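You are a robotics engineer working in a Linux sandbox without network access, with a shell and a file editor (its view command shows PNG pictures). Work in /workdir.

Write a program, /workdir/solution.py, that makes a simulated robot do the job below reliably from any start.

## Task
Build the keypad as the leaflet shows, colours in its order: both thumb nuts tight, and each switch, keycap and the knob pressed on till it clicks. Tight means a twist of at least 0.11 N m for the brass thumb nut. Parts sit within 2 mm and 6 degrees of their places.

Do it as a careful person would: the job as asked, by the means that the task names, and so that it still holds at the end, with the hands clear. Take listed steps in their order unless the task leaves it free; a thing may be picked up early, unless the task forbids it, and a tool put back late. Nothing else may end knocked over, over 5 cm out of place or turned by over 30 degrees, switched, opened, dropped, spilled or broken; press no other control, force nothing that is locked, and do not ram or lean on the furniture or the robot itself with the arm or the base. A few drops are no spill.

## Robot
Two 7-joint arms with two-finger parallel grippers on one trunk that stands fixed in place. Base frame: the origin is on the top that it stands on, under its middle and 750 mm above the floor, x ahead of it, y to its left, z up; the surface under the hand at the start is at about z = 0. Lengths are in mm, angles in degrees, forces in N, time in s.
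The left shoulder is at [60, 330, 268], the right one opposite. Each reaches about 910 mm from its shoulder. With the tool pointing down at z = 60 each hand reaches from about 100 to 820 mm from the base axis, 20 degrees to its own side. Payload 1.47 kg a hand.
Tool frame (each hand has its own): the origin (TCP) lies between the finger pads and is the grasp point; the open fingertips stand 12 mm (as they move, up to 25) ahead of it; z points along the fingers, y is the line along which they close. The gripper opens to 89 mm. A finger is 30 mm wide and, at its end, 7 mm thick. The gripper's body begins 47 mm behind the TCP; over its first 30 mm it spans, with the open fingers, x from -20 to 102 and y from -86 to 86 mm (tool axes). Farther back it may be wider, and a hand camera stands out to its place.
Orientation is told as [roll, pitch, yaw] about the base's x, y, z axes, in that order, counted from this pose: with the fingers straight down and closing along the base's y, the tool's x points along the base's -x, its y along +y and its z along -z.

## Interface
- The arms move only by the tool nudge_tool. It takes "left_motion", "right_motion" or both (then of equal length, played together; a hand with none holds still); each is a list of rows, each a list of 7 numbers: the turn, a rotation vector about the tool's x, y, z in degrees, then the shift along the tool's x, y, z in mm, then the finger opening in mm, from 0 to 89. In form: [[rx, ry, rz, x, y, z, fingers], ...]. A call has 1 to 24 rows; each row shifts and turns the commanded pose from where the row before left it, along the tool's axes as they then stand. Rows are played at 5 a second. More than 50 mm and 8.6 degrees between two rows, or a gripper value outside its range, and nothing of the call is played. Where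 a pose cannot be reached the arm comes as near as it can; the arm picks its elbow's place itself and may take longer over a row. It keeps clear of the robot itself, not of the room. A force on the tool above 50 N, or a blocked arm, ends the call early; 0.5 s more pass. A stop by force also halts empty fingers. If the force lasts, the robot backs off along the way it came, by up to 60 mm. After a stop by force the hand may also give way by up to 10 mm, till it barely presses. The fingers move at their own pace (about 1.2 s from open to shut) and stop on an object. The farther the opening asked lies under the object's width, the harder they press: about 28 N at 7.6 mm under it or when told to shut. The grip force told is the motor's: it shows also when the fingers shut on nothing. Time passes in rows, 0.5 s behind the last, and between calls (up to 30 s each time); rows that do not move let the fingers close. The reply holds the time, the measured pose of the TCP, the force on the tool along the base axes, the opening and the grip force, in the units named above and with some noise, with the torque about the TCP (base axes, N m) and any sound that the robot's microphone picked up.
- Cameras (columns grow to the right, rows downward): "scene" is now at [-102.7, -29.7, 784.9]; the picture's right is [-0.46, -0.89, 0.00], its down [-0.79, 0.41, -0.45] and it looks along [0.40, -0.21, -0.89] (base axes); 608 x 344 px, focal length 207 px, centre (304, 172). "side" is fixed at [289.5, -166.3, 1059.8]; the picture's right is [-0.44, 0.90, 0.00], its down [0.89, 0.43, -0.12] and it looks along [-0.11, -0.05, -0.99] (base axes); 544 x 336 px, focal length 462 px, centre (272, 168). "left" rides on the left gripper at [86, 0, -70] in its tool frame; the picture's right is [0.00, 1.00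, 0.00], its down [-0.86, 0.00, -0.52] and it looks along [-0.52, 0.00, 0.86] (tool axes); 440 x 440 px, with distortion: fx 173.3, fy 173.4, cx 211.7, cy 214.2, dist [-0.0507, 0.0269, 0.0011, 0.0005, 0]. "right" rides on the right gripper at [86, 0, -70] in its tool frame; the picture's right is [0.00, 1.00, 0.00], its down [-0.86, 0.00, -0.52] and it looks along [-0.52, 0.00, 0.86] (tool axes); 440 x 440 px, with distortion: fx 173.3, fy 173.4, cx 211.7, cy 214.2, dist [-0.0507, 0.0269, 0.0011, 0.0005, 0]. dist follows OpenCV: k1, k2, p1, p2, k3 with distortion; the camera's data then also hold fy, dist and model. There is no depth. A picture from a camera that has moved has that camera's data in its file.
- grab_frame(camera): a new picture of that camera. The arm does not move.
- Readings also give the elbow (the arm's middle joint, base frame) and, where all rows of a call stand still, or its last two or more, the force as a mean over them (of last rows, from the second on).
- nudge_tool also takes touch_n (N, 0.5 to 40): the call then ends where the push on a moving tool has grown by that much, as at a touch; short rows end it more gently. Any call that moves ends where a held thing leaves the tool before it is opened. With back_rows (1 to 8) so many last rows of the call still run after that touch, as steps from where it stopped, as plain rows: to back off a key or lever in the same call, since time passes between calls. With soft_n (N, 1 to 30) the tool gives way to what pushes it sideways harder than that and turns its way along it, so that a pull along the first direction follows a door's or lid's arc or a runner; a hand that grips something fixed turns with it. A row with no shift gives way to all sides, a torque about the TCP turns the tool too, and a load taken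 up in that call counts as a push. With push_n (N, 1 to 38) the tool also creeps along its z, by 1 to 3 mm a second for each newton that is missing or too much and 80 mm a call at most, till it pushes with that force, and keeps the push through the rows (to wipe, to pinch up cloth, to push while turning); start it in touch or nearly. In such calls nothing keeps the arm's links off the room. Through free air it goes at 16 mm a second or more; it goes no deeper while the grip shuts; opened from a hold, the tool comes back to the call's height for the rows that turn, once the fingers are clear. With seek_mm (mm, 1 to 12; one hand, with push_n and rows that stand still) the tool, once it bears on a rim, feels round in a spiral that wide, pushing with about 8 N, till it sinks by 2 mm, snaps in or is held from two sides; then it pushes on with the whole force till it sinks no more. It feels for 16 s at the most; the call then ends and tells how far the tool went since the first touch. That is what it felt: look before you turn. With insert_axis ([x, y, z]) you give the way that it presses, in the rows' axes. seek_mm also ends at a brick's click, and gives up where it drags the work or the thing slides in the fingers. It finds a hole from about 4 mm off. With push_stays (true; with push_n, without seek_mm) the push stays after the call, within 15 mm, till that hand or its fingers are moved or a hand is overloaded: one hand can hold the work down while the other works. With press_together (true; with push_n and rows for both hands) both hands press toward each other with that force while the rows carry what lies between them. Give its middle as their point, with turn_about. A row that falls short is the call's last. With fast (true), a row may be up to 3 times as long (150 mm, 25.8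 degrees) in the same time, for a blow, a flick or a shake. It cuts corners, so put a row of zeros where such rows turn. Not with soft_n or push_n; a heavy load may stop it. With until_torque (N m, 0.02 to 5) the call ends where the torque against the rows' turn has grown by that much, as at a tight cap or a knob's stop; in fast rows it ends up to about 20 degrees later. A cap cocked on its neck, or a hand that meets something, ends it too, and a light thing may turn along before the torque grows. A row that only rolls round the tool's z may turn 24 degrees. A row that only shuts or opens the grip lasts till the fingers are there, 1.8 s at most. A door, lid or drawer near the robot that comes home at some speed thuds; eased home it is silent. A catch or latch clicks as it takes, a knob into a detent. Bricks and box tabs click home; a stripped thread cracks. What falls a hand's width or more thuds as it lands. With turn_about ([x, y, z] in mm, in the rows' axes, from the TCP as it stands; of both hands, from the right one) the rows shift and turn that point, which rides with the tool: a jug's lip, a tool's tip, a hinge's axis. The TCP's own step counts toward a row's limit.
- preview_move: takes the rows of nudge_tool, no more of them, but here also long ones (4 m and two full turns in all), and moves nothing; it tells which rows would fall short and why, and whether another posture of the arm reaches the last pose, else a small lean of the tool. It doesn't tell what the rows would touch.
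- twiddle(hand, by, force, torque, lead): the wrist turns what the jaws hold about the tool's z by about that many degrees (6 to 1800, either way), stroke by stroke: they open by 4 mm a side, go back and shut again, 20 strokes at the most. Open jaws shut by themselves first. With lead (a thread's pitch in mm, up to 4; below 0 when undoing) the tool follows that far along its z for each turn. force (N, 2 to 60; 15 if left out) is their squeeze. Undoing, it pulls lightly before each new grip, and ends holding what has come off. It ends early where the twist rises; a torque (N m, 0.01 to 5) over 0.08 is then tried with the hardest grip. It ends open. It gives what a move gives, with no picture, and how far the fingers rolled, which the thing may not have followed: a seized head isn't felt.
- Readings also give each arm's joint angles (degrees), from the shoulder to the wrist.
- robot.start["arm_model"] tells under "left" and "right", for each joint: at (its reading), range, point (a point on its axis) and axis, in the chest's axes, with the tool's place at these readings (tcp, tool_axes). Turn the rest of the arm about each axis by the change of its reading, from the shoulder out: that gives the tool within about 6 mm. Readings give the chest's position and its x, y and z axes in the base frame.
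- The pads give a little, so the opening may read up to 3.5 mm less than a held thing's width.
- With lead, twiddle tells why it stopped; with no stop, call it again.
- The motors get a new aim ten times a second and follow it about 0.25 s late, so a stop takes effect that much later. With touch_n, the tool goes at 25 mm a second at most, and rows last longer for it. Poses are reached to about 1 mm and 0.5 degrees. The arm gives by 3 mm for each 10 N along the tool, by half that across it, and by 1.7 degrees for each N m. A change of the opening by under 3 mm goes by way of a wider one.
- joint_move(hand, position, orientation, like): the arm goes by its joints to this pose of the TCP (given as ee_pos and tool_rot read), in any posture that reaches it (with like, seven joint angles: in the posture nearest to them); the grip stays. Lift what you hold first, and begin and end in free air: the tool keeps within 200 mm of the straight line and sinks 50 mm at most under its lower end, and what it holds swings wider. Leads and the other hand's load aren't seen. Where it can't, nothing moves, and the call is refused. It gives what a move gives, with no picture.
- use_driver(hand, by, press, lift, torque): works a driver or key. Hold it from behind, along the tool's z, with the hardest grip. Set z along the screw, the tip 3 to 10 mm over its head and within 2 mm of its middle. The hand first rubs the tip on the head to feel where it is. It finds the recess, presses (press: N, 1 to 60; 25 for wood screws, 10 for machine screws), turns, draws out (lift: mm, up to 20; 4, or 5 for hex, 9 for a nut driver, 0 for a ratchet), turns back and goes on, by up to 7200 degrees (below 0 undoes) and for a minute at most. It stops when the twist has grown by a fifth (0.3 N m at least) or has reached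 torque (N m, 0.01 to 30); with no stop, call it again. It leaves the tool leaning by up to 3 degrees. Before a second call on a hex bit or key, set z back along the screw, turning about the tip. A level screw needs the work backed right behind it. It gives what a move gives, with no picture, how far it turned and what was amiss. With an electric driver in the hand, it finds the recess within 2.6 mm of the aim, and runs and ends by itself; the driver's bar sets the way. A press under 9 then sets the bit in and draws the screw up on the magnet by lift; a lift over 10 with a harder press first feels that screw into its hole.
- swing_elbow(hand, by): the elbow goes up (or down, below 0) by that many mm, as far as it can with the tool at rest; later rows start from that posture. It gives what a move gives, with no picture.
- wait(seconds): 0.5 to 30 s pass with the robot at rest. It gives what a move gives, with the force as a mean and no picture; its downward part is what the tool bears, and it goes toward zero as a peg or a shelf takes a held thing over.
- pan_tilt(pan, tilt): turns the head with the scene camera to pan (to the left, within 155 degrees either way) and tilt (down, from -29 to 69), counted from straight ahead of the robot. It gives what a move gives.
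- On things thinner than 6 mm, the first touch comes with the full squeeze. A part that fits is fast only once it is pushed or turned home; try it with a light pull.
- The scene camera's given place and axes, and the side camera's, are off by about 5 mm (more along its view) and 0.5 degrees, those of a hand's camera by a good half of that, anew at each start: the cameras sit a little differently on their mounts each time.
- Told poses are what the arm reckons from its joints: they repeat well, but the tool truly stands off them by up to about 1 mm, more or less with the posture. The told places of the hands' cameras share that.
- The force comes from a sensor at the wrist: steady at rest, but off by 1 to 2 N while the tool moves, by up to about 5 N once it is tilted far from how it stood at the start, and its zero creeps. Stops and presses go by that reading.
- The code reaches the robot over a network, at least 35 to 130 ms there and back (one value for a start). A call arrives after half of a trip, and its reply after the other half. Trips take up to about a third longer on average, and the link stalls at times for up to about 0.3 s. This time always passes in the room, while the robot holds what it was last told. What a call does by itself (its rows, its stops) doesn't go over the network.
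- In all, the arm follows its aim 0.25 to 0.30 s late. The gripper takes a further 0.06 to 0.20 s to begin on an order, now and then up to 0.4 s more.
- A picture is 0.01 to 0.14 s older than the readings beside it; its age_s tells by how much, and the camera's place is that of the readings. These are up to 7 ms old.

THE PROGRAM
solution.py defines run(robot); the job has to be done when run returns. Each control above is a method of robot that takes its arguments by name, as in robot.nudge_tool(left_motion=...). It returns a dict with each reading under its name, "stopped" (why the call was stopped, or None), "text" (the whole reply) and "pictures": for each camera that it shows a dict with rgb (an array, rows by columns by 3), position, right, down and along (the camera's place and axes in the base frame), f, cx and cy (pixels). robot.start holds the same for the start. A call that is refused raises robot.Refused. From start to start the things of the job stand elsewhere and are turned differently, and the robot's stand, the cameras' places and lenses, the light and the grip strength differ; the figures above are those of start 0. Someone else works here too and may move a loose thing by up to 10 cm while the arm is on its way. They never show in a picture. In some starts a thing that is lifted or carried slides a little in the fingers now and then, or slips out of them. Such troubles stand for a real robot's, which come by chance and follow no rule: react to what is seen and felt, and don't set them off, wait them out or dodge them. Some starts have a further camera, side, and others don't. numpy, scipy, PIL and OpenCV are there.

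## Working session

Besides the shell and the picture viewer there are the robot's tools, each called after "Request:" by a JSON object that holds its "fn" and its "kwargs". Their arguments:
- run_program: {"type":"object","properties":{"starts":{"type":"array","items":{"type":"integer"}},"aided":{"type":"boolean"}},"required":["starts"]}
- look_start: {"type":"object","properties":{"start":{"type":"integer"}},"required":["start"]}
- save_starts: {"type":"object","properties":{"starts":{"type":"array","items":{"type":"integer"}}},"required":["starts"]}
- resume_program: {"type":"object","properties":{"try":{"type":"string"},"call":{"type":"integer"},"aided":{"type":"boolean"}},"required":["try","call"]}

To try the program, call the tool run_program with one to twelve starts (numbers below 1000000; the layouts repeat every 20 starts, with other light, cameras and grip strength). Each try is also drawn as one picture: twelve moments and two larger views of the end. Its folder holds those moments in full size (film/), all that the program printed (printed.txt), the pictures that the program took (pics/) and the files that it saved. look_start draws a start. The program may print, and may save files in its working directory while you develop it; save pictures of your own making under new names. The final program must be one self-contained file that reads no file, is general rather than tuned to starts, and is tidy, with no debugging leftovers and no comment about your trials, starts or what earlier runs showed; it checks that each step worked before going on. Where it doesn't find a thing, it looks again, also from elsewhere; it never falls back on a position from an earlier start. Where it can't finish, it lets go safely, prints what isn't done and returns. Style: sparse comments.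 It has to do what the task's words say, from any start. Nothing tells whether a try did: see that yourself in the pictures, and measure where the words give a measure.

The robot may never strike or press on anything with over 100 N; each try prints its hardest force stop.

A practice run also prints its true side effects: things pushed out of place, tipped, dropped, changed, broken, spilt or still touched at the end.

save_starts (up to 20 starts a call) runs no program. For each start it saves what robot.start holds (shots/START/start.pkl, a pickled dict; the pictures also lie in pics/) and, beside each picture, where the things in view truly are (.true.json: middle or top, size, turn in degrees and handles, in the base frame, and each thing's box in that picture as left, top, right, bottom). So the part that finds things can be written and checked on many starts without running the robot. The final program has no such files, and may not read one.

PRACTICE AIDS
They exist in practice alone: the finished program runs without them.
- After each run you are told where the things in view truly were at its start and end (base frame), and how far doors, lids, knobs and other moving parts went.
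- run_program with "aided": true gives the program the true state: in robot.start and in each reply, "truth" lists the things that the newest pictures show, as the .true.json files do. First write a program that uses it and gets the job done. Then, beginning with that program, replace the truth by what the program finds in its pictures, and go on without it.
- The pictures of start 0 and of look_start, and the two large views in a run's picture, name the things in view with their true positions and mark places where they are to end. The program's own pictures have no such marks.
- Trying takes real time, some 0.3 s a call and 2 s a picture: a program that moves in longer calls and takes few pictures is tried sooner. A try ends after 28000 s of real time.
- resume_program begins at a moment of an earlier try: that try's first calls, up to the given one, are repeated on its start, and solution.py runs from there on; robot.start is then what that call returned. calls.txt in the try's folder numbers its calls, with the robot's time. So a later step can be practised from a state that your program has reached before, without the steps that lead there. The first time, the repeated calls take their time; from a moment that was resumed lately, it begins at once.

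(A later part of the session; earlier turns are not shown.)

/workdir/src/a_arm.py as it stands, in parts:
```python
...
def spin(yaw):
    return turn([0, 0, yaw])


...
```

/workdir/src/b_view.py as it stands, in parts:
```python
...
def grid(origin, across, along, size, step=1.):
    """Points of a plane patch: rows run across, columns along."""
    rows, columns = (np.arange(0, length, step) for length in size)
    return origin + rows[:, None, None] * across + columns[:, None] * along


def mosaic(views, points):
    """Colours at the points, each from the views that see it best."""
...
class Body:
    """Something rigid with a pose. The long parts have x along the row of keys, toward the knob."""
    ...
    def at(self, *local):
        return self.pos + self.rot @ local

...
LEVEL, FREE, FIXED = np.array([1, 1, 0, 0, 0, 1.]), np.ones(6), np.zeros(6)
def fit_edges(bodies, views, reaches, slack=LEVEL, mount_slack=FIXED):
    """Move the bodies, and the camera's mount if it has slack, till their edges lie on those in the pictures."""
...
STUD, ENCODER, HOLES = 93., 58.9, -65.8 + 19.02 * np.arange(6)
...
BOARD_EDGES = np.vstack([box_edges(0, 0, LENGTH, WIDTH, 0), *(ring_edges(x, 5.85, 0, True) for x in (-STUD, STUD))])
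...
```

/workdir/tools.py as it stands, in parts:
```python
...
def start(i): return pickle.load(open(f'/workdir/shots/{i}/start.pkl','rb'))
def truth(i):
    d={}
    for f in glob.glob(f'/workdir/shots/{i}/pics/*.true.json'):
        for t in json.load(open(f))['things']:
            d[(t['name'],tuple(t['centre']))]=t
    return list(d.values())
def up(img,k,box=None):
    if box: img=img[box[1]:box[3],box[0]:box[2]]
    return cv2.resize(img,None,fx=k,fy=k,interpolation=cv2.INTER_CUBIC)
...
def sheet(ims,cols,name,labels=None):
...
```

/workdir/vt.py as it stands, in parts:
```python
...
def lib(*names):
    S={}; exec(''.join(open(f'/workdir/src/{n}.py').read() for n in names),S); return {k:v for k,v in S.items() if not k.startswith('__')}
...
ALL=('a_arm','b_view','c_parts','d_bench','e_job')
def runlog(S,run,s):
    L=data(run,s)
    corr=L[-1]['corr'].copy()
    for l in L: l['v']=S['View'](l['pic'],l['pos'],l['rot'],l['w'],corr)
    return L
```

```bash
cd /workdir; cat exp/dbg.py exp/r1.py mk.sh lg.sh vt.py tools.py fake.py; ls runs | tail -30
```

```text
import pickle, time
class Spy:
    """Practice wrapper: keeps truth, clock and pictures for offline checks."""
    def __init__(s, robot):
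        s.r = robot; s.start = robot.start; s.Refused = robot.Refused; s.T = []; s.clock = robot.start['clock']; s.log = []; s.ev = []; s.out = open('log.txt', 'w'); s.n = 0
    def __getattr__(s, k):
        def call(**kw):
            try: r = getattr(s.r, k)(**kw)
            except s.Refused as e:
                s.say('REFUSED', k, str(e)[:150]); raise
            s.n += 1; s.clock = r.get('clock', s.clock)
            if k == 'grab_frame': s.T = r.get('truth', []); s.pic = r['pictures']['right']
            h = [l for l in r['text'].split('\n') if l.startswith(('heard', 'stopped', 'seek', 'fingers rolled'))]
            if h: s.say('  *', k, {a: b for a, b in kw.items() if not isinstance(b, list) and a != 'hand'}, r.get('right_ee_pos'), r.get('right_wrist_force'), ' | '.join(x[:110] for x in h))
            return r
        return call
    def say(s, *a):
        print('%4.0f #%d' % (s.clock, s.n), *[np.round(x, 2) if isinstance(x, (np.ndarray, float, np.floating)) else x for x in a], file=s.out, flush=True)
    def true(s, name, near=None):
        c = [t for t in s.T if t['name'].replace('key switch', 'switch').replace('thumb ', '').replace('volume', 'black') == name]
        return min(c, key=lambda t: 0 if near is None else norm(np.array(t['centre']) - near), default=None)

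def spy_on(robot):
    np.set_printoptions(suppress=True, linewidth=200)
    R = Spy(robot); job = Job(R); b = job.bench; h = job.hand; tag = ['']
    def hook(obj, name, after=None, before=None):
        f = getattr(obj, name)
        def g(*a, **k):
            t = time.process_time(); tag.append(name)
            if before: before(*a)
            try: r = f(*a, **k)
            finally: tag.pop()
            if after: after(r, time.process_time() - t, *a)
            return r
        setattr(obj, name, g)
    def snapped(v, t):
        R.log.append(dict(tag='/'.join(tag), pos=h.pos, rot=h.rot, q=h.joints, w=h.width, cam={k: v for k, v in R.pic.items() if k != 'rgb'}, truth=R.T, corr=b.correction.copy(), clock=R.clock,
                          held=job.held and (job.held.pos.copy(), job.held.rot, getattr(job.source, 'shape', None) and job.source.shape.name)))
    hook(b, 'snap', snapped)
    def vs(p):
        t = R.true(p.shape.name, p.pos)
        return (p.shape.name, p.pos, 'tilt', round(p.tilt), 'm', p.match, 'e', p.edge) + (('err', p.pos - t['centre'], 0 if p.shape.round else round(wrap(p.yaw - t['yaw'], 90), 1), t['tilt']) if t else ())
    def tl(n):
        t = R.true(n); return (t['centre'], t['yaw'], t['tilt']) if t else None
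    hook(b, 'explore', lambda r, t: R.say('explore', t, b.case.pos, b.case.yaw, b.case.match, b.mat.pos, b.correction, len(R.log)))
    hook(b, 'read_leaflet', lambda r, t: R.say('leaflet', t, r))
    hook(b, 'measure', lambda r, t, body, *a: R.say('measure', t, body.pos, body.yaw, body.tilt, body.match, tl('circuit board' if body.tint else 'switch plate')))
    hook(b, 'refit', lambda r, t, body, *a: R.say('refit', r, body.pos, body.yaw, body.tilt, body.match, tl('circuit board' if body.tint else 'switch plate')))
    hook(b, 'search', lambda r, t, *a: R.say('search', t, a, len(R.log), [(p.shape.name, round(p.credit, 2), *np.int32(p.pos[:2]).tolist()) for p in b.parts]))
    hook(b, 'inspect', lambda r, t, g: R.say('inspect', t, g.shape.name, len(r[1]), *(vs(r[0]) if r[0] else (None, g.pos))))
    hook(b, 'confirm', lambda r, t, p, *a: R.say('confirm', r, *vs(p)))
    hook(b, 'track_keypad', lambda r, t, *a: R.say('keypad', b.keypad.pos, b.keypad.yaw, b.keypad.match, h.flipped))
    hook(job, 'plan', lambda r, t, *a: R.say('plan', t, r[0][0].pos, r[0][1:], 'flip', r[1], 'yaw', heading(r[0][0].tool_for(a[0].pos, a[0].rot)[1][:, 1]) - 90))
    hook(job, 'take', lambda r, t, *a: R.say('took', h.width))
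    hook(h, 'fold', lambda r, t, *a: R.say('fold', *a))
    hook(h, 'push', lambda r, t, *a: R.say('  push', *a, h.pos, h.force, job.held and job.foot_height()))
    hook(job, 'release', before=lambda *a: R.say('release', h.pos, h.force, job.held and job.in_hand().pos, job.held and job.in_hand().tilt))
    def hold(r, t, *a):
        t = R.true(job.source.shape.name, job.in_hand().pos)
        if t: R.say('hold err', (t['centre'] - job.in_hand().pos) @ h.rot, t['tilt'], r)
    hook(job, 'check_hold', hold)
    hook(job, 'set_down', before=lambda: R.say('set down'))
    hook(job, 'recover', before=lambda: R.say('RECOVER'))
    hook(job, 'attempt', before=lambda *a: R.say('==', a[0]))
    fe = globals()['fit_edges']
    def fit_spy(bodies, views, reaches, *a):
        p = bodies[0].pos, bodies[0].rot; fe(bodies, views, reaches, *a)
        if tag[-1] == 'attempt' and job.held: R.say('in hand', (bodies[0].pos - p[0]) @ p[1], turn_of(p[1].T @ bodies[0].rot), bodies[0].match, bodies[0].pos, tl('circuit board' if bodies[0].tint else 'switch plate'))
    globals()['fit_edges'] = fit_spy
    return R, job

def guarded(R, f):
    import traceback
    try: f()
    except Exception: print(traceback.format_exc()[-900:])
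    finally: pickle.dump(R.log, open('log.pkl', 'wb')); R.say('end'); print('clock', R.clock)

def run(robot):
    R, job = spy_on(robot)
    def go():
        Hand(R, 'left').park()
        job.attempt('case', job.bench.explore)
        job.attempt('leaflet', job.bench.read_leaflet)
        job.attempt('board', job.mount_board)
        job.attempt('plate', job.mount_plate)
        job.hand.rise(200)
    guarded(R, go)
#!/bin/bash
./build.sh src/a_arm.py src/b_view.py src/c_parts.py src/d_bench.py src/e_job.py exp/dbg.py "$@"
#!/bin/bash
# lg.sh RUN PATTERN [WIDTH]
for d in $(ls -d runs/$(printf %03d $1)_* | sort -V); do echo "--- $d"; grep -E "$2" $d/log.txt | sed 's/  */ /g;s/\[ /[/g;s/ \]/]/g' | cut -c1-${3:-170}; done
from tools import *
import time
def lib(*names):
    S={}; exec(''.join(open(f'/workdir/src/{n}.py').read() for n in names),S); return {k:v for k,v in S.items() if not k.startswith('__')}
SETS=(22,23,24,25,26,27,29,30,35,38)
def views(S,s,corr=None):
    L=data(19,s); corr=np.zeros(6) if corr is None else corr
    for l in L: l['v']=S['View'](l['pic'],l['pos'],l['rot'],l['w'],corr)
    return L,corr
def tru(L,name):
    for l in L:
        for t in l['truth']:
            if t['name']==name: return t
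def things(L):
    T=[]
    for l in L:
        for t in l['truth']:
            if t['size'][0]<50 and not any(u['name']==t['name'] and np.linalg.norm(np.subtract(u['centre'],t['centre']))<4 for u in T): T.append(t)
    return T
def short(n): return n.replace('key switch','switch').replace('thumb ','').replace('volume','black').rstrip('2')
def show(S,part,patches,k=3):
    ims=[]
    for p in patches:
        c,sl=p.draw(part.shape,part.pos,part.rot); m,col,_=p.compare(part.shape,part.pos,part.rot)
        r=np.abs(m.ravel()[:p.rgb.size].reshape(p.rgb.shape))*900
        ims.append(np.vstack([up(p.rgb,k),up(sl*255+c[...,2:]*255+(1-c.sum(-1,keepdims=True))*60,k),up(r,k)]))
    return ims

def setup(S,s):
    cal=pickle.load(open('/workdir/tmp/cal19.pkl','rb'))
    L,corr=views(S,s,cal[s]-[0,0,.35,0,0,0]); V=[l['v'] for l in L]; yp=tru(L,'switch plate')['centre'][1]
    white=np.median(S['mosaic'](V[:5],S['grid'](np.array([170,yp-200,6.]),*np.eye(3)[:2],(160,650),4)).reshape(-1,3),0); white/=white.mean()
    return L,V,yp,white,S['Body']([250.9,yp+125,6],S['spin'](-90))

ALL=('a_arm','b_view','c_parts','d_bench','e_job')
def runlog(S,run,s):
    L=data(run,s)
    corr=L[-1]['corr'].copy()
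    for l in L: l['v']=S['View'](l['pic'],l['pos'],l['rot'],l['w'],corr)
    return L
import pickle, json, glob, numpy as np, cv2
from PIL import Image
def start(i): return pickle.load(open(f'/workdir/shots/{i}/start.pkl','rb'))
def truth(i):
    d={}
    for f in glob.glob(f'/workdir/shots/{i}/pics/*.true.json'):
        for t in json.load(open(f))['things']:
            d[(t['name'],tuple(t['centre']))]=t
    return list(d.values())
def up(img,k,box=None):
    if box: img=img[box[1]:box[3],box[0]:box[2]]
    return cv2.resize(img,None,fx=k,fy=k,interpolation=cv2.INTER_CUBIC)
def save(img,name): Image.fromarray(np.clip(img,0,255).astype(np.uint8)).save('/workdir/tmp/'+name+'.png')
def ortho(p,x0,x1,y0,y1,z,k):
    # picture as the robot sees it: up = +x, right = -y
    xs=np.arange(x1,x0,-1/k); ys=np.arange(y1,y0,-1/k)
    P=np.stack(np.broadcast_arrays(xs[:,None],ys[None,:],z+0.),-1)
    uv=proj(p,P)
    return cv2.remap(p['rgb'],uv[...,0].astype(np.float32),uv[...,1].astype(np.float32),cv2.INTER_CUBIC)
def proj(p,P):
    d=np.asarray(P,float)-p['position']
    zz=np.maximum(d@np.asarray(p['along']),1e-3)
    x=d@np.asarray(p['right'])/zz;y=d@np.asarray(p['down'])/zz
    if 'dist' in p:
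        k1,k2,p1,p2,k3=p['dist']; r2=x*x+y*y; g=1+k1*r2+k2*r2*r2+k3*r2**3
        x,y=x*g+2*p1*x*y+p2*(r2+2*x*x),y*g+p1*(r2+2*y*y)+2*p2*x*y
    return np.stack([p['cx']+p['f']*x,p['cy']+p.get('fy',p['f'])*y],-1)
def load(path):
    p=json.load(open(path.replace('.png','.json')))
    for k in ('position','right','down','along','dist'):
        if k in p: p[k]=np.array(p[k],float)
    p['rgb']=np.array(Image.open(path).convert('RGB'))
    p['name']=path.split('/')[-1]
    return p
def pics(run,cam=''):
    import os
    d=glob.glob(f'/workdir/runs/{int(run):03d}_*')[0]
    return [load(f) for f in sorted(glob.glob(d+f'/pics/*{cam}.png'))]
def sheet(ims,cols,name,labels=None):
    h=max(i.shape[0] for i in ims); w=max(i.shape[1] for i in ims)
    rows=-(-len(ims)//cols); out=np.zeros((rows*h,cols*w,3),np.uint8)
    for n,i in enumerate(ims):
        i=np.ascontiguousarray(np.clip(i,0,255).astype(np.uint8))
        if i.ndim==2: i=np.dstack([i]*3)
        if labels: cv2.putText(i,str(labels[n]),(3,14),0,0.45,(255,255,0),1)
        out[n//cols*h:n//cols*h+i.shape[0],n%cols*w:n%cols*w+i.shape[1]]=i
    save(out,name)
def ray(p,u,v):
    K=np.array([[p['f'],0,p['cx']],[0,p.get('fy',p['f']),p['cy']],[0,0,1.]])
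    x,y=cv2.undistortPoints(np.array([[[u,v]]],float),K,np.array(p.get('dist',np.zeros(5)),float))[0,0]
    d=x*p['right']+y*p['down']+p['along']; return d/np.linalg.norm(d)
def tri(obs):
    A=np.zeros((3,3));b=np.zeros(3)
    for p,u,v in obs:
        d=ray(p,u,v);m=np.eye(3)-np.outer(d,d);A+=m;b+=m@p['position']
    return np.linalg.solve(A,b)
def onz(p,u,v,z):
    d=ray(p,u,v); return p['position']+d*(z-p['position'][2])/d[2]
def plane(p,o,eu,ev,w,h,k):
    a=np.arange(0,w,1/k);b=np.arange(0,h,1/k)
    P=np.array(o)+a[None,:,None]*np.array(eu)+b[:,None,None]*np.array(ev)
    uv=proj(p,P)
    return cv2.remap(p['rgb'],uv[...,0].astype(np.float32),uv[...,1].astype(np.float32),cv2.INTER_CUBIC)
np.set_printoptions(precision=2,suppress=True,linewidth=170)
def data(run,s):
    d=f'/workdir/runs/{run:03d}_start{s}'
    L=pickle.load(open(d+'/log.pkl','rb')); F=sorted(glob.glob(d+'/pics/*_right.png'))[1:]
    assert len(F)==len(L),(len(F),len(L))
    for l,f in zip(L,F):
        l['pic']=dict(l['cam'],rgb=np.array(Image.open(f).convert('RGB')))
        for k in ('position','right','down','along','dist'): l['pic'][k]=np.array(l['pic'][k],float)
    return L
# kinematic stand-in for the robot, to check the motion code offline
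import pickle, numpy as np, sys
from tools import start, truth
from scipy.spatial.transform import Rotation as Rot
class Fake:
    class Refused(Exception): pass
    def __init__(s,i,S):
        s.start=start(i); s.o=dict(s.start); s.i=i; s.S=S; s.n=0
    def joint_move(s,hand,position,orientation,like):
        s.n+=1
        s.o.update({hand+'_ee_pos':position,hand+'_tool_rot':orientation,hand+'_joint angles':like}); 
        if s.v: print('jm',np.round(position),np.round(orientation),np.round(like))
        return dict(s.o)
    def nudge_tool(s,right_motion=None,left_motion=None,**k):
        d='right' if right_motion else 'left'
        S=s.S; p=np.array(s.o[d+'_ee_pos'],float); R=Rot.from_euler('xyz',s.o[d+'_tool_rot'],degrees=True).as_matrix()@S['TOOL_DOWN']
        for r in right_motion or left_motion: p=p+R@r[3:6]; R=R@S['turn'](r[:3])
        c=S['Chain'](s.start['arm_model'][d],np.array(s.start['chest position']),np.eye(3))
        q=c.solve(p,R,np.array(s.o[d+'_joint angles']))
        s.o.update({d+'_ee_pos':p,d+'_tool_rot':Rot.from_matrix(R@S['TOOL_DOWN']).as_euler('xyz',degrees=True)})
        if q is not None: s.o[d+'_joint angles']=q
        else: print('no ik for line',d,p)
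        if s.v: print('nudge',d,np.round(p),np.round(s.o[d+'_joint angles']))
        return dict(s.o)
    def grab_frame(s,camera): return dict(pictures={camera:s.start['pictures'][camera]},truth=truth(s.i))
if __name__=='__main__':
    import time,os
    S={}; exec(open('solution.py').read(),S)
    for i in map(int,sys.argv[2:]):
        f=Fake(i,S); f.v=int(sys.argv[1]); t=time.time(); S['run'](f); print(i,f.n,round(time.time()-t,1))
    os.remove('log.pkl')
009_start0
010_start0
011_start0
012_start0
013_start0
014_start0
015_start0
016_start0
017_start0
018_start0
019_start22
019_start23
019_start24
019_start25
019_start26
019_start27
019_start29
019_start30
019_start35
019_start38
020_start0
020_start2
021_start11
021_start15
021_start16
021_start18
021_start19
021_start4
021_start5
021_start9
```

```bash
cd /workdir; sed 's/  */ /g;s/\[ /[/g;s/ \]/]/g' runs/021_start16/log.txt | cut -c1-220 | head -50; echo; sed 's/  */ /g;s/\[ /[/g;s/ \]/]/g' runs/021_start4/log.txt | cut -c1-200 | head -70
```

```text
 7 #4 == case
 34 #24 explore 2.24 [292.97 -184.98 22.8] -90.07 0.94 [250.99 -185.06 6.] [0.15 -1.02 1.56 -0.45 0.1 0.3] 10
 34 #24 == leaflet
 41 #28 leaflet 0.11 ('green', 'red', 'yellow', 'blue', 'white', 'purple')
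 41 #28 == board
 46 #31 REFUSED joint_move it found no way there; nothing moved
 47 #32 REFUSED joint_move it found no way there; nothing moved
 48 #33 REFUSED joint_move it found no way there; nothing moved
 49 #34 REFUSED joint_move it found no way there; nothing moved
 50 #35 REFUSED joint_move it found no way there; nothing moved
 53 #38 REFUSED joint_move it found no way there; nothing moved
 54 #39 REFUSED joint_move it found no way there; nothing moved
 54 #39 REFUSED joint_move it found no way there; nothing moved
 55 #40 REFUSED joint_move it found no way there; nothing moved
 55 #40 RECOVER
 55 #40 REFUSED joint_move it found no way there; nothing moved
 56 #41 REFUSED joint_move it found no way there; nothing moved
 56 #41 REFUSED joint_move it found no way there; nothing moved
 57 #42 REFUSED joint_move it found no way there; nothing moved
 59 #45 REFUSED joint_move it found no way there; nothing moved
 60 #46 REFUSED joint_move it found no way there; nothing moved
 60 #46 REFUSED joint_move it found no way there; nothing moved
 61 #47 REFUSED joint_move it found no way there; nothing moved
 63 #50 REFUSED joint_move it found no way there; nothing moved
 64 #51 REFUSED joint_move it found no way there; nothing moved
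 64 #51 REFUSED joint_move it found no way there; nothing moved
 65 #52 REFUSED joint_move it found no way there; nothing moved
 65 #52 RECOVER
 65 #52 REFUSED joint_move it found no way there; nothing moved
 66 #53 REFUSED joint_move it found no way there; nothing moved
 66 #53 REFUSED joint_move it found no way there; nothing moved
 67 #54 REFUSED joint_move it found no way there; nothing moved
 70 #57 REFUSED joint_move it found no way there; nothing moved
 71 #58 REFUSED joint_move it found no way there; nothing moved
 71 #58 REFUSED joint_move it found no way there; nothing moved
 72 #59 REFUSED joint_move it found no way there; nothing moved
 74 #62 REFUSED joint_move it found no way there; nothing moved
 75 #63 REFUSED joint_move it found no way there; nothing moved
 75 #63 REFUSED joint_move it found no way there; nothing moved
 76 #64 REFUSED joint_move it found no way there; nothing moved
 76 #64 RECOVER
 76 #64 REFUSED joint_move it found no way there; nothing moved
 77 #65 REFUSED joint_move it found no way there; nothing moved
 77 #65 REFUSED joint_move it found no way there; nothing moved
 78 #66 REFUSED joint_move it found no way there; nothing moved
 80 #69 REFUSED joint_move it found no way there; nothing moved
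 81 #70 REFUSED joint_move it found no way there; nothing moved
 81 #70 REFUSED joint_move it found no way there; nothing moved
 82 #71 REFUSED joint_move it found no way there; nothing moved
 85 #74 REFUSED joint_move it found no way there; nothing moved

 7 #4 == case
 26 #20 explore 1.76 [293.41 -284.9 22.8] -90.05 0.91 [251.35 -285.18 6.] [-3.53 1.1 -0.31 0.06 0.15 -0.12] 8
 26 #20 == leaflet
 33 #24 leaflet 0.12 ('green', 'red', 'yellow', 'blue', 'white', 'purple')
 33 #24 == board
 42 #32 measure 0.49 [191.19 -36.49 12.74] -93.78 4.07 0.84 ([191.0, -36.0, 22.0], 86.0, 4)
 42 #32 plan 0.05 [-58.9 -0. 26.22] (12, 26) flip False yaw -93.86
 46 #35 refit True [191.11 -36.55 12.98] 86.29 3.96 0.85 ([191.0, -36.0, 22.0], 86.0, 4)
 52 #39 took 11.6
 55 #42 in hand [-1.37 -1.17 -1.29] [-0.49 -0.03 0.29] 0.65 [292.18 -283.57 63.14] ([293.0, -285.0, 73.0], -90.0, 2)
 58 #44 * nudge_tool {'touch_n': 3} [294.2, -344.8, 67.0] [-0.4, -0.2, 1.0] stopped in row 5 (right hand): the force on the tool changed by as much as was asked; the commanded pose now l
 60 #46 * nudge_tool {'touch_n': 3} [293.7, -346.2, 67.6] [-0.2, 0.3, 0.6] stopped in row 4 (right hand): the force on the tool changed by as much as was asked; the commanded pose now l
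 62 #48 * nudge_tool {'touch_n': 3} [294.3, -344.1, 67.2] [-0.5, -0.2, 0.3] stopped in row 4 (right hand): the force on the tool changed by as much as was asked; the commanded pose now l
 65 #50 * nudge_tool {'touch_n': 3} [295.1, -345.6, 67.7] [-0.1, -0.1, 0.5] stopped in row 4 (right hand): the force on the tool changed by as much as was asked; the commanded pose now l
 67 #52 * nudge_tool {'touch_n': 3} [293.4, -344.8, 66.6] [-0.6, 0.4, -0.4] stopped in row 5 (right hand): the force on the tool changed by as much as was asked; the commanded pose now l
 69 #54 * nudge_tool {'touch_n': 3} [293.6, -347.0, 67.5] [-0.2, -0.5, 0.3] stopped in row 4 (right hand): the force on the tool changed by as much as was asked; the commanded pose now l
 72 #56 * nudge_tool {'touch_n': 3} [293.6, -343.2, 66.5] [-0.1, -0.4, -0.5] stopped in row 4 (right hand): the force on the tool changed by as much as was asked; the commanded pose now l
 72 #56 RECOVER
 72 #57 set down
 79 #61 release [195.6 25.1 35.7] [-0.1 -0.2 -0.3] [191.57 -36.66 12.66] 4.1
 87 #70 measure 0.31 [191.32 -34.87 12.11] -94.1 4.08 0.89 ([191.0, -35.0, 21.0], 86.0, 4)
 87 #70 plan 0.08 [-58.9 -0. 26.22] (12, 26) flip False yaw -94.08
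 90 #73 refit True [191.12 -35.14 12.67] 86.08 3.67 0.85 ([191.0, -35.0, 21.0], 86.0, 4)
 96 #77 took 11.6
 100 #80 in hand [-1. -0.41 -0.97] [-0.19 -0.33 -0.04] 0.65 [292.88 -284.79 64.01] ([293.0, -286.0, 74.0], -90.0, 1)
 102 #82 * nudge_tool {'touch_n': 3} [294.0, -345.1, 66.7] [-0.1, 0.2, 0.4] stopped in row 4 (right hand): the force on the tool changed by as much as was asked; the commanded pose now l
 104 #84 * nudge_tool {'touch_n': 3} [293.7, -345.1, 66.8] [0.0, 0.5, -0.1] stopped in row 4 (right hand): the force on the tool changed by as much as was asked; the commanded pose now l
 107 #86 * nudge_tool {'touch_n': 3} [293.5, -344.4, 65.8] [-0.1, -0.1, -0.4] stopped in row 5 (right hand): the force on the tool changed by as much as was asked; the commanded pose now l
 109 #88 * nudge_tool {'touch_n': 3} [294.7, -345.0, 67.1] [-0.5, -0.1, 0.7] stopped in row 4 (right hand): the force on the tool changed by as much as was asked; the commanded pose now l
 113 #90 release [292.8 -344.5 51.4] [0. 0. 0.] [292.43 -284.51 25.23] 0.19
 119 #98 measure 0.29 [292.83 -285.16 25.22] -89.81 1.8 0.78 ([293.0, -286.0, 34.0], -90.0, 0)
 119 #98 == plate
 131 #100 fold True
 137 #106 measure 0.59 [197.58 -409.07 22.22] -90.0 0.33 0.9 ([199.0, -410.0, 19.0], -90.0, 0)
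 137 #106 plan 0.55 [-0. 0. 19.47] (42.0, 58) flip True yaw -270.0
 142 #109 refit True [197.58 -409.1 22.04] -90.05 0.5 0.91 ([199.0, -410.0, 19.0], -90.0, 0)
 147 #113 took 42.0
 151 #116 in hand [-0.18 -0.31 -0.39] [-0.29 0.69 0.03] 0.85 [292.92 -284.57 64.55] ([295.0, -285.0, 62.0], -90.0, 1)
 153 #118 * nudge_tool {'touch_n': 3} [294.0, -285.0, 65.3] [0.1, 0.3, -0.1] stopped in row 3 (right hand): the force on the tool changed by as much as was asked; the commanded pose now l
 155 #120 * nudge_tool {'touch_n': 3} [292.7, -286.0, 65.2] [-0.2, 0.1, -0.3] stopped in row 3 (right hand): the force on the tool changed by as much as was asked; the commanded pose now l
 157 #122 * nudge_tool {'touch_n': 3} [294.2, -284.3, 66.7] [-0.2, -0.2, -1.0] stopped in row 3 (right hand): the force on the tool changed by as much as was asked; the commanded pose now l
 159 #124 * nudge_tool {'touch_n': 3} [294.1, -284.5, 66.4] [-0.1, 0.0, -1.3] stopped in row 3 (right hand): the force on the tool changed by as much as was asked; the commanded pose now l
 161 #126 * nudge_tool {'touch_n': 3} [293.3, -285.2, 65.4] [0.4, -0.1, -0.2] stopped in row 3 (right hand): the force on the tool changed by as much as was asked; the commanded pose now l
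 163 #128 * nudge_tool {'touch_n': 3} [293.5, -286.6, 65.7] [-0.2, -0.2, -0.6] stopped in row 3 (right hand): the force on the tool changed by as much as was asked; the commanded pose now l
 165 #130 * nudge_tool {'touch_n': 3} [294.1, -282.6, 65.3] [0.4, -0.1, 0.1] stopped in row 3 (right hand): the force on the tool changed by as much as was asked; the commanded pose now l
 165 #130 RECOVER
 166 #131 set down
 171 #134 release [198. -409. 41.9] [-0.2 0.1 -0.9] [197.58 -409.08 21.95] 0.62
 193 #151 measure 0.59 [198.56 -408.76 22.07] -89.99 0.7 0.69 ([199.0, -410.0, 19.0], -90.0, 0)
 193 #151 plan 0.37 [-0. -0. 19.47] (42.0, 50) flip True yaw -89.98
 195 #153 refit True [198.13 -408.8 22.13] -89.78 2.53 0.7 ([199.0, -410.0, 19.0], -90.0, 0)
 199 #156 * nudge_tool {} [200.1, -410.4, 47.0] [0.3, -0.1, 10.5] stopped in row 1 (right hand): the held thing left the tool; the commanded pose is now the measured one
 201 #157 RECOVER
 223 #176 measure 0.62 [232.24 -408.68 17.04] -90.0 15.9 0.9 ([232.0, -410.0, 14.0], -90.0, 15)
 223 #176 plan 0.45 [20. -0. 23.8] (42.0, 58) flip True yaw -90.01
 228 #179 refit True [232.2 -408.73 17.21] -90.02 15.96 0.87 ([232.0, -410.0, 14.0], -90.0, 15)
 230 #181 * nudge_tool {'touch_n': 4} [240.6, -428.4, 48.1] [-0.3, -0.1, 0.1] stopped in row 4 (right hand): the force on the tool changed by as much as was asked; the commanded pose now l
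 231 #182 RECOVER
 255 #201 measure 0.62 [231.71 -408.75 16.97] -90.34 17.53 0.79 ([231.0, -410.0, 14.0], -90.0, 15)
 255 #201 plan 0.23 [20. -0. 23.63] (42.0, 50) flip True yaw -90.36
 260 #204 refit True [231.51 -408.8 17.13] -90.26 16.89 0.79 ([231.0, -410.0, 14.0], -90.0, 15)
 262 #206 * nudge_tool {'touch_n': 4} [240.6, -428.6, 48.7] [-0.4, 0.0, 1.0] stopped in row 5 (right hand): the force on the tool changed by as much as was asked; the commanded pose now l
 263 #207 RECOVER
 286 #226 measure 0.57 [231.5 -408.63 16.81] -90.27 16.59 0.8 ([231.0, -410.0, 14.0], -90.0, 15)
 286 #226 plan 0.19 [20. -0. 23.24] (42.0, 50) flip True yaw -90.36
 289 #228 refit True [231.47 -408.72 17.06] -90.23 16.64 0.8 ([231.0, -410.0, 14.0], -90.0, 15)
 292 #230 * nudge_tool {'touch_n': 4} [240.6, -428.6, 48.8] [-0.4, -0.2, 0.5] stopped in row 5 (right hand): the force on the tool changed by as much as was asked; the commanded pose now l
 293 #231 RECOVER
 317 #250 measure 0.53 [231.18 -408.56 17.2] -90.5 16.74 0.91 ([231.0, -410.0, 14.0], -91.0, 15)
 317 #250 plan 0.3 [20. 0. 24.14] (42.0, 58) flip True yaw -90.55
```

```bash
cd /workdir; sed 's/  */ /g;s/\[ /[/g;s/ \]/]/g' runs/021_start15/log.txt | cut -c1-200 | head -12; grep -n -B2 -A2 "REFUSED" runs/021_start11/log.txt | cut -c1-150 | head -30; python3 -c "
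from tools import *
ims=[]
for s in (15,16,11,4):
    p=start(s)['pictures']; print(s,list(p),[(t['name'],t['centre'],t['yaw'],t['tilt'],t['size']) for t in truth(s) if t['size'][0]>50])
    ims.append(up(p['scene']['rgb'],2,(100,0,520,300)))
sheet(ims,2,'a',[15,16,11,4])
"
```

```text
 7 #4 == case
 33 #24 explore 2.04 [292.83 -184.94 22.8] -89.95 0.92 [250.82 -185.46 6.] [-2.12 -0.7 1.32 -0.63 0.08 0.04] 10
 33 #24 == leaflet
 39 #28 leaflet 0.11 ('green', 'red', 'yellow', 'blue', 'white', 'purple')
 39 #28 == board
 47 #36 measure 0.46 [274.7 116.83 18.83] -176.93 16.14 0.3 ([317.0, 122.0, 23.0], -175.0, 4)
 64 #51 measure 0.39 [268.93 121.23 -14.75] 177.6 12.0 0.24 ([317.0, 122.0, 23.0], -175.0, 4)
 85 #68 measure 0.41 [274.11 116.86 19.95] -174.84 20.42 0.4 ([317.0, 122.0, 23.0], -175.0, 4)
 100 #83 measure 0.41 [261.94 123.26 2.85] 177.36 12.09 0.24 ([317.0, 122.0, 23.0], -175.0, 4)
 100 #83 RECOVER
 106 #89 measure 0.39 [269.62 120.25 -13.28] 176.98 13.27 0.2 ([317.0, 122.0, 23.0], -175.0, 4)
 121 #104 measure 0.38 [267.38 114.74 -23.22] 174.63 22.83 0.24 ([317.0, 122.0, 23.0], -175.0, 4)
10-  55 #44 measure 0.33 [ 158.83 -169.65    6.62] -92.12 11.3 0.89 ([158.0, -170.0, 15.0], -92.0, 11)
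11-  55 #44 plan 0.03 [58.9  -0.   26.22] (12, 26) flip True yaw -92.19
12:  62 #46 REFUSED joint_move it found no way there; nothing moved
13-  69 #48 fold True
14:  69 #48 REFUSED joint_move it found no way there; nothing moved
15:  72 #49 REFUSED joint_move it found no way there; nothing moved
16:  73 #50 REFUSED joint_move it found no way there; nothing moved
17:  74 #51 REFUSED joint_move it found no way there; nothing moved
18:  76 #52 REFUSED joint_move it found no way there; nothing moved
19:  77 #53 REFUSED joint_move it found no way there; nothing moved
20:  82 #55 REFUSED joint_move it found no way there; nothing moved
21:  85 #56 REFUSED joint_move it found no way there; nothing moved
22:  86 #57 REFUSED joint_move it found no way there; nothing moved
23:  88 #58 REFUSED joint_move it found no way there; nothing moved
24-  88 #58 RECOVER
25-  93 #64 measure 0.66 [ 159.8  -170.34    6.83] -92.08 9.55 0.86 ([158.0, -170.0, 15.0], -92.0, 11)
26-  93 #64 plan 0.03 [58.9  -0.   26.22] (12, 26) flip True yaw -92.11
27:  93 #64 REFUSED joint_move it found no way there; nothing moved
28:  96 #66 REFUSED joint_move it found no way there; nothing moved
29-  99 #69 refit True [ 159.73 -170.35    6.87] -92.08 9.65 0.79 ([158.0, -170.0, 15.0], -92.0, 11)
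30- 104 #73 took 11.6
15 ['scene', 'right', 'left', 'side'] [('circuit board', [317.0, 122.0, 23.0], -175.0, 4, [210.0, 42.0, 21.0]), ('switch plate', [199.0, -310.0, 19.0], -90.0, 0, [210.0, 42.0, 5.0])]
16 ['scene', 'right', 'left', 'side'] [('circuit board', [159.0, 26.0, 15.0], 91.0, 12, [210.0, 42.0, 21.0]), ('switch plate', [199.0, -310.0, 19.0], -90.0, 0, [210.0, 42.0, 5.0])]
11 ['scene', 'right', 'left', 'side'] [('circuit board', [158.0, -170.0, 15.0], -92.0, 11, [210.0, 42.0, 21.0]), ('switch plate', [199.0, -410.0, 19.0], -90.0, 0, [210.0, 42.0, 5.0])]
4 ['scene', 'right', 'left', 'side'] [('circuit board', [191.0, -36.0, 22.0], 86.0, 4, [210.0, 42.0, 21.0]), ('switch plate', [199.0, -410.0, 19.0], -90.0, 0, [210.0, 42.0, 5.0])]
```

View /workdir/tmp/a.png

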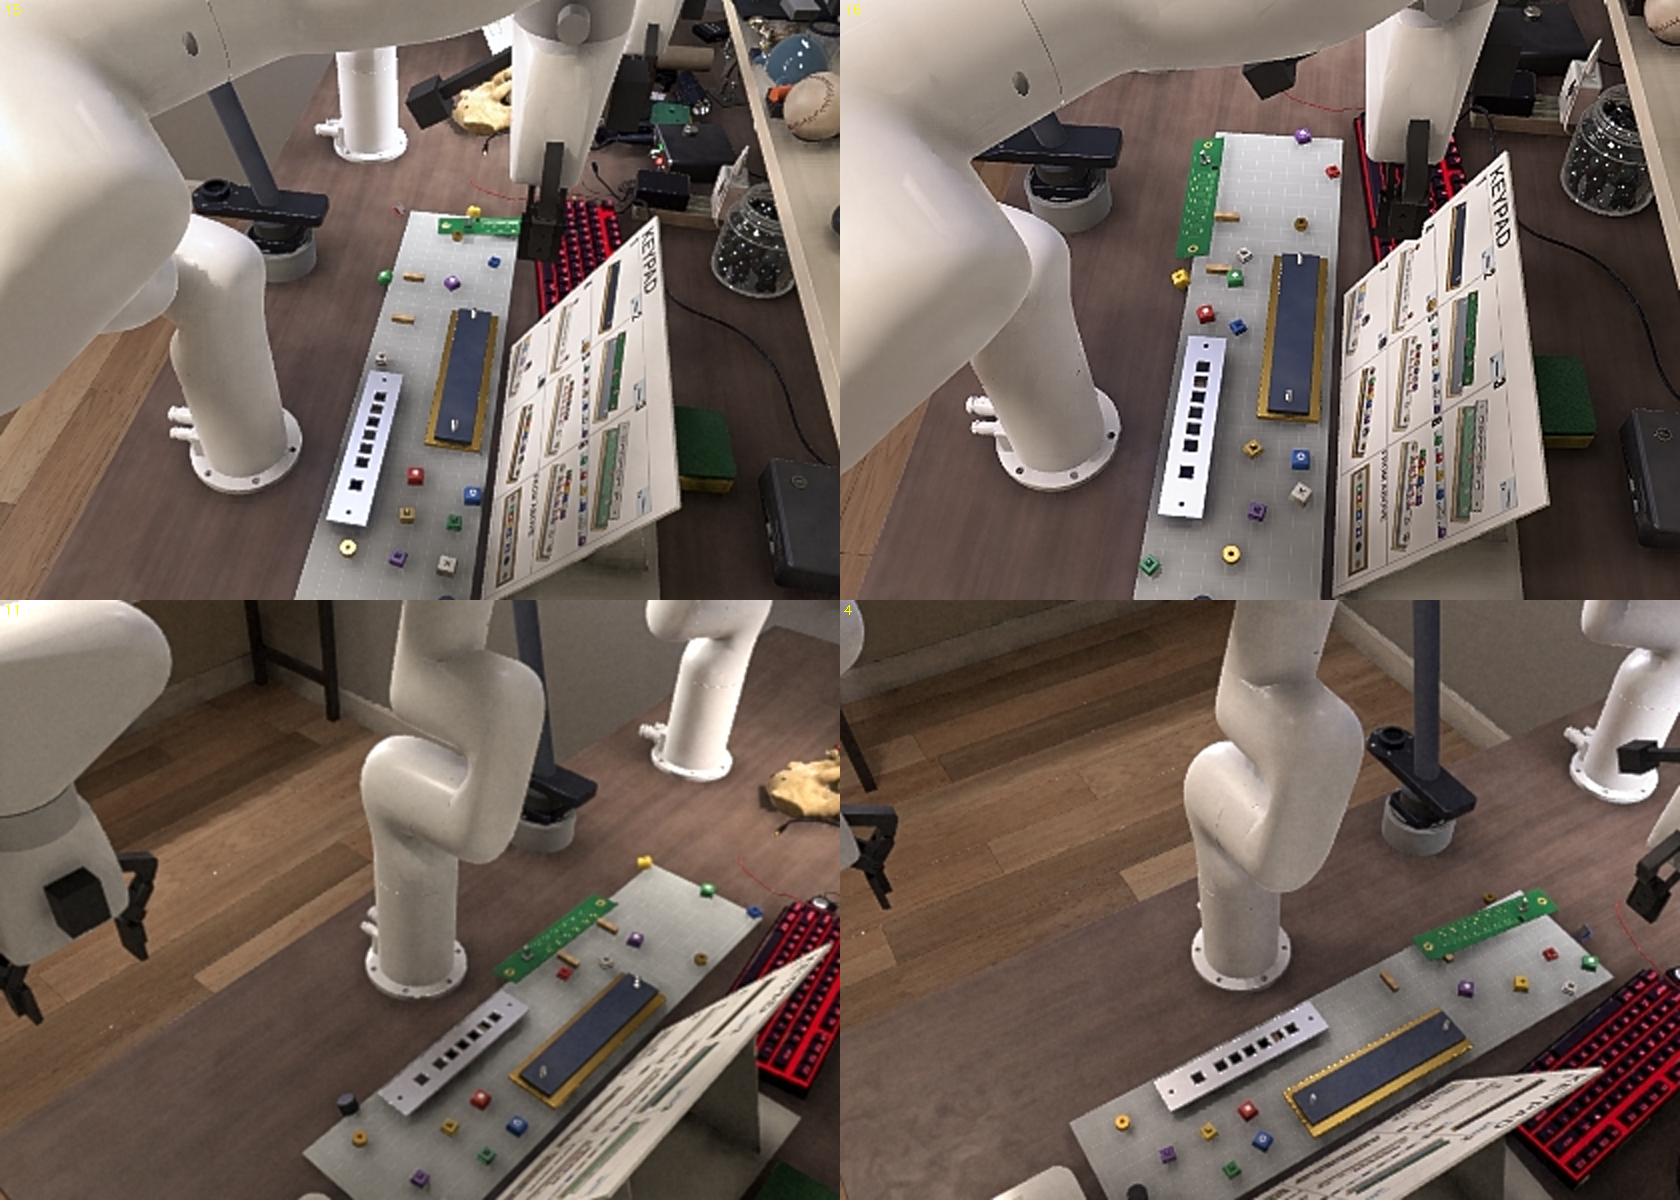

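```bash
cd /workdir; sed -n '148,160p' runs/021_start4/calls.txt | cut -c1-150; ls runs/021_start4/film; python3 -c "
from vt import *
S=lib(*ALL); L=runlog(S,21,4)
ims=[];lab=[]
for i,l in enumerate(L):
    if 135<l['clock']<215: print(i,l['tag'][-20:],round(l['clock']),l['pos'],l['q'][[4,6]],l['w'])
for i,l in enumerate(L):
    if 140<l['clock']<146 or 194<l['clock']<197: ims.append(up(l['pic']['rgb'],2,(60,60,380,400))); lab.append(i)
sheet(ims,2,'a',lab)
"
```

```text
148 190.7 s joint_move
149 190.8 s grab_frame
150 192.7 s joint_move
151 192.8 s grab_frame
152 195.0 s joint_move
153 195.1 s grab_frame
154 196.2 s nudge_tool
155 197.6 s nudge_tool
156 199.0 s nudge_tool
157 201.1 s nudge_tool
158 202.2 s nudge_tool
159 204.0 s joint_move
160 204.1 s grab_frame
00_0s.png
01_18s.png
02_42s.png
03_59s.png
04_76s.png
05_100s.png
06_119s.png
07_155s.png
08_189s.png
09_221s.png
10_282s.png
11_326s.png
23 /attempt/measure 135 [ 274.5 -367.3   90. ] [170.3 -27.7] 23.6
24 /attempt/measure 137 [ 283.  -415.5   90. ] [170.3 -68.9] 23.6
25 /attempt/take 142 [ 197.6 -408.6   86.2] [ 168.7 -103.2] 57.6
26 /attempt 151 [ 293.2 -284.8   84.5] [168.3 -64.8] 42.0
27 /attempt 176 [ 229.5 -534.1  260.2] [ 169.  -125.9] 51.1
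28 /attempt 178 [ 230.2 -333.7  260.2] [169.6 -72.6] 51.1
29 /attempt 181 [ 144.  -219.7  260. ] [ 169.7 -105.5] 51.1
30 /attempt 182 [155.5 -62.8 259.9] [ 169.7 -126.6] 51.1
31 /attempt/measure 189 [ 244.5 -329.9   89.9] [169.3  14.8] 51.1
32 /attempt/measure 191 [ 197.9 -495.5   90.3] [170.1  52.8] 51.1
33 /attempt/measure 193 [ 164.1 -532.5   89.9] [170.1  99.8] 51.1
34 /attempt/take 195 [ 198.7 -409.1   86.5] [170.   74.3] 51.1
35 /attempt 204 [ 143.8 -620.2  260.1] [171.1 116.9] 50.0
36 /attempt 206 [ 186.8 -494.5  259.6] [170.   83.5] 50.0
37 /attempt 208 [ 229.6 -386.2  260. ] [170.2  88.9] 50.0
38 /attempt 210 [ 230.  -266.5  259.7] [169.4 129. ] 50.0
39 /attempt 212 [ 273.  -134.1  259.6] [171.4 113.1] 50.0
40 /attempt 214 [304.3  16.6 259.7] [169.8  93.6] 50.0
```

View /workdir/tmp/a.png

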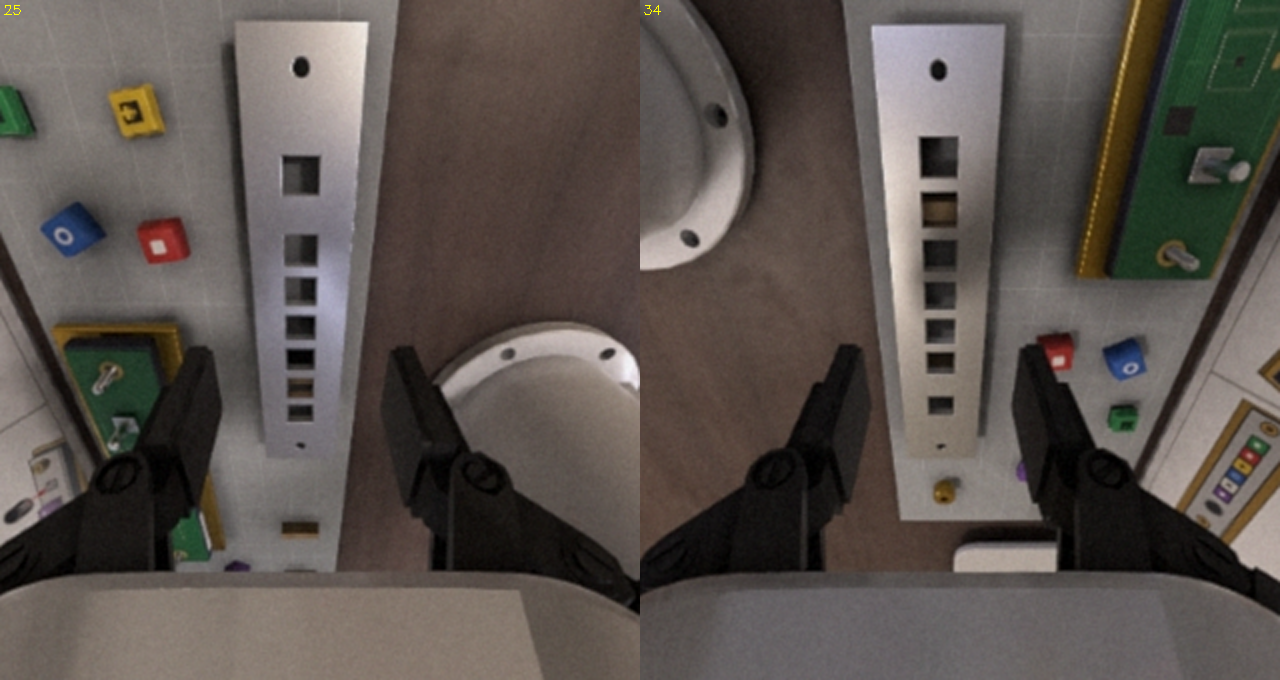

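```bash
cd /workdir; cat > t7.py <<'E'
from vt import *
S=lib(*ALL); globals().update(S)
ims=[]
for run,s in ((21,19),(21,5),(20,2),(20,0)):
    L=runlog(S,run,s)
    V=[l['v'] for l in L if l['tag'].endswith('measure')][:3]
    t=[t for l in L for t in l['truth'] if t['name']=='circuit board'][0]
    b=Body(np.array(t['centre'])-[0,0,9],spin(t['yaw']),BOARD_EDGES,greenness)
    fit_edges([b],V,(8,5,3,2,1.5),FREE); print(s,b.pos,b.yaw,b.tilt,b.match)
    P=grid(b.at(-110,-24,0),b.rot[:,1],b.rot[:,0],(48,220),1/7)
    im=mosaic(V,P).copy()
    for x in HOLES: cv2.circle(im,(int((x+110)*7),24*7),2,(255,0,0),-1); cv2.circle(im,(int((x+110)*7),int((24+11.7)*7)),2,(255,0,0),-1)
    ims.append(im*1.3)
sheet(ims,1,'a')
E
python3 t7.py
```

```text
19 [175.94 -72.21   7.91] 4.409644944727414 1.4911306919348295 0.7884615384615384
5 [ 185.75 -148.93   16.74] 103.64778761748502 1.7921179182153726 0.8571428571428571
2 [168.03  46.37   7.28] -96.39562332708337 0.9910368588852795 0.92
0 [ 199.25 -159.99   18.2 ] -90.00287645949479 5.382455383060211 0.8217054263565892
```

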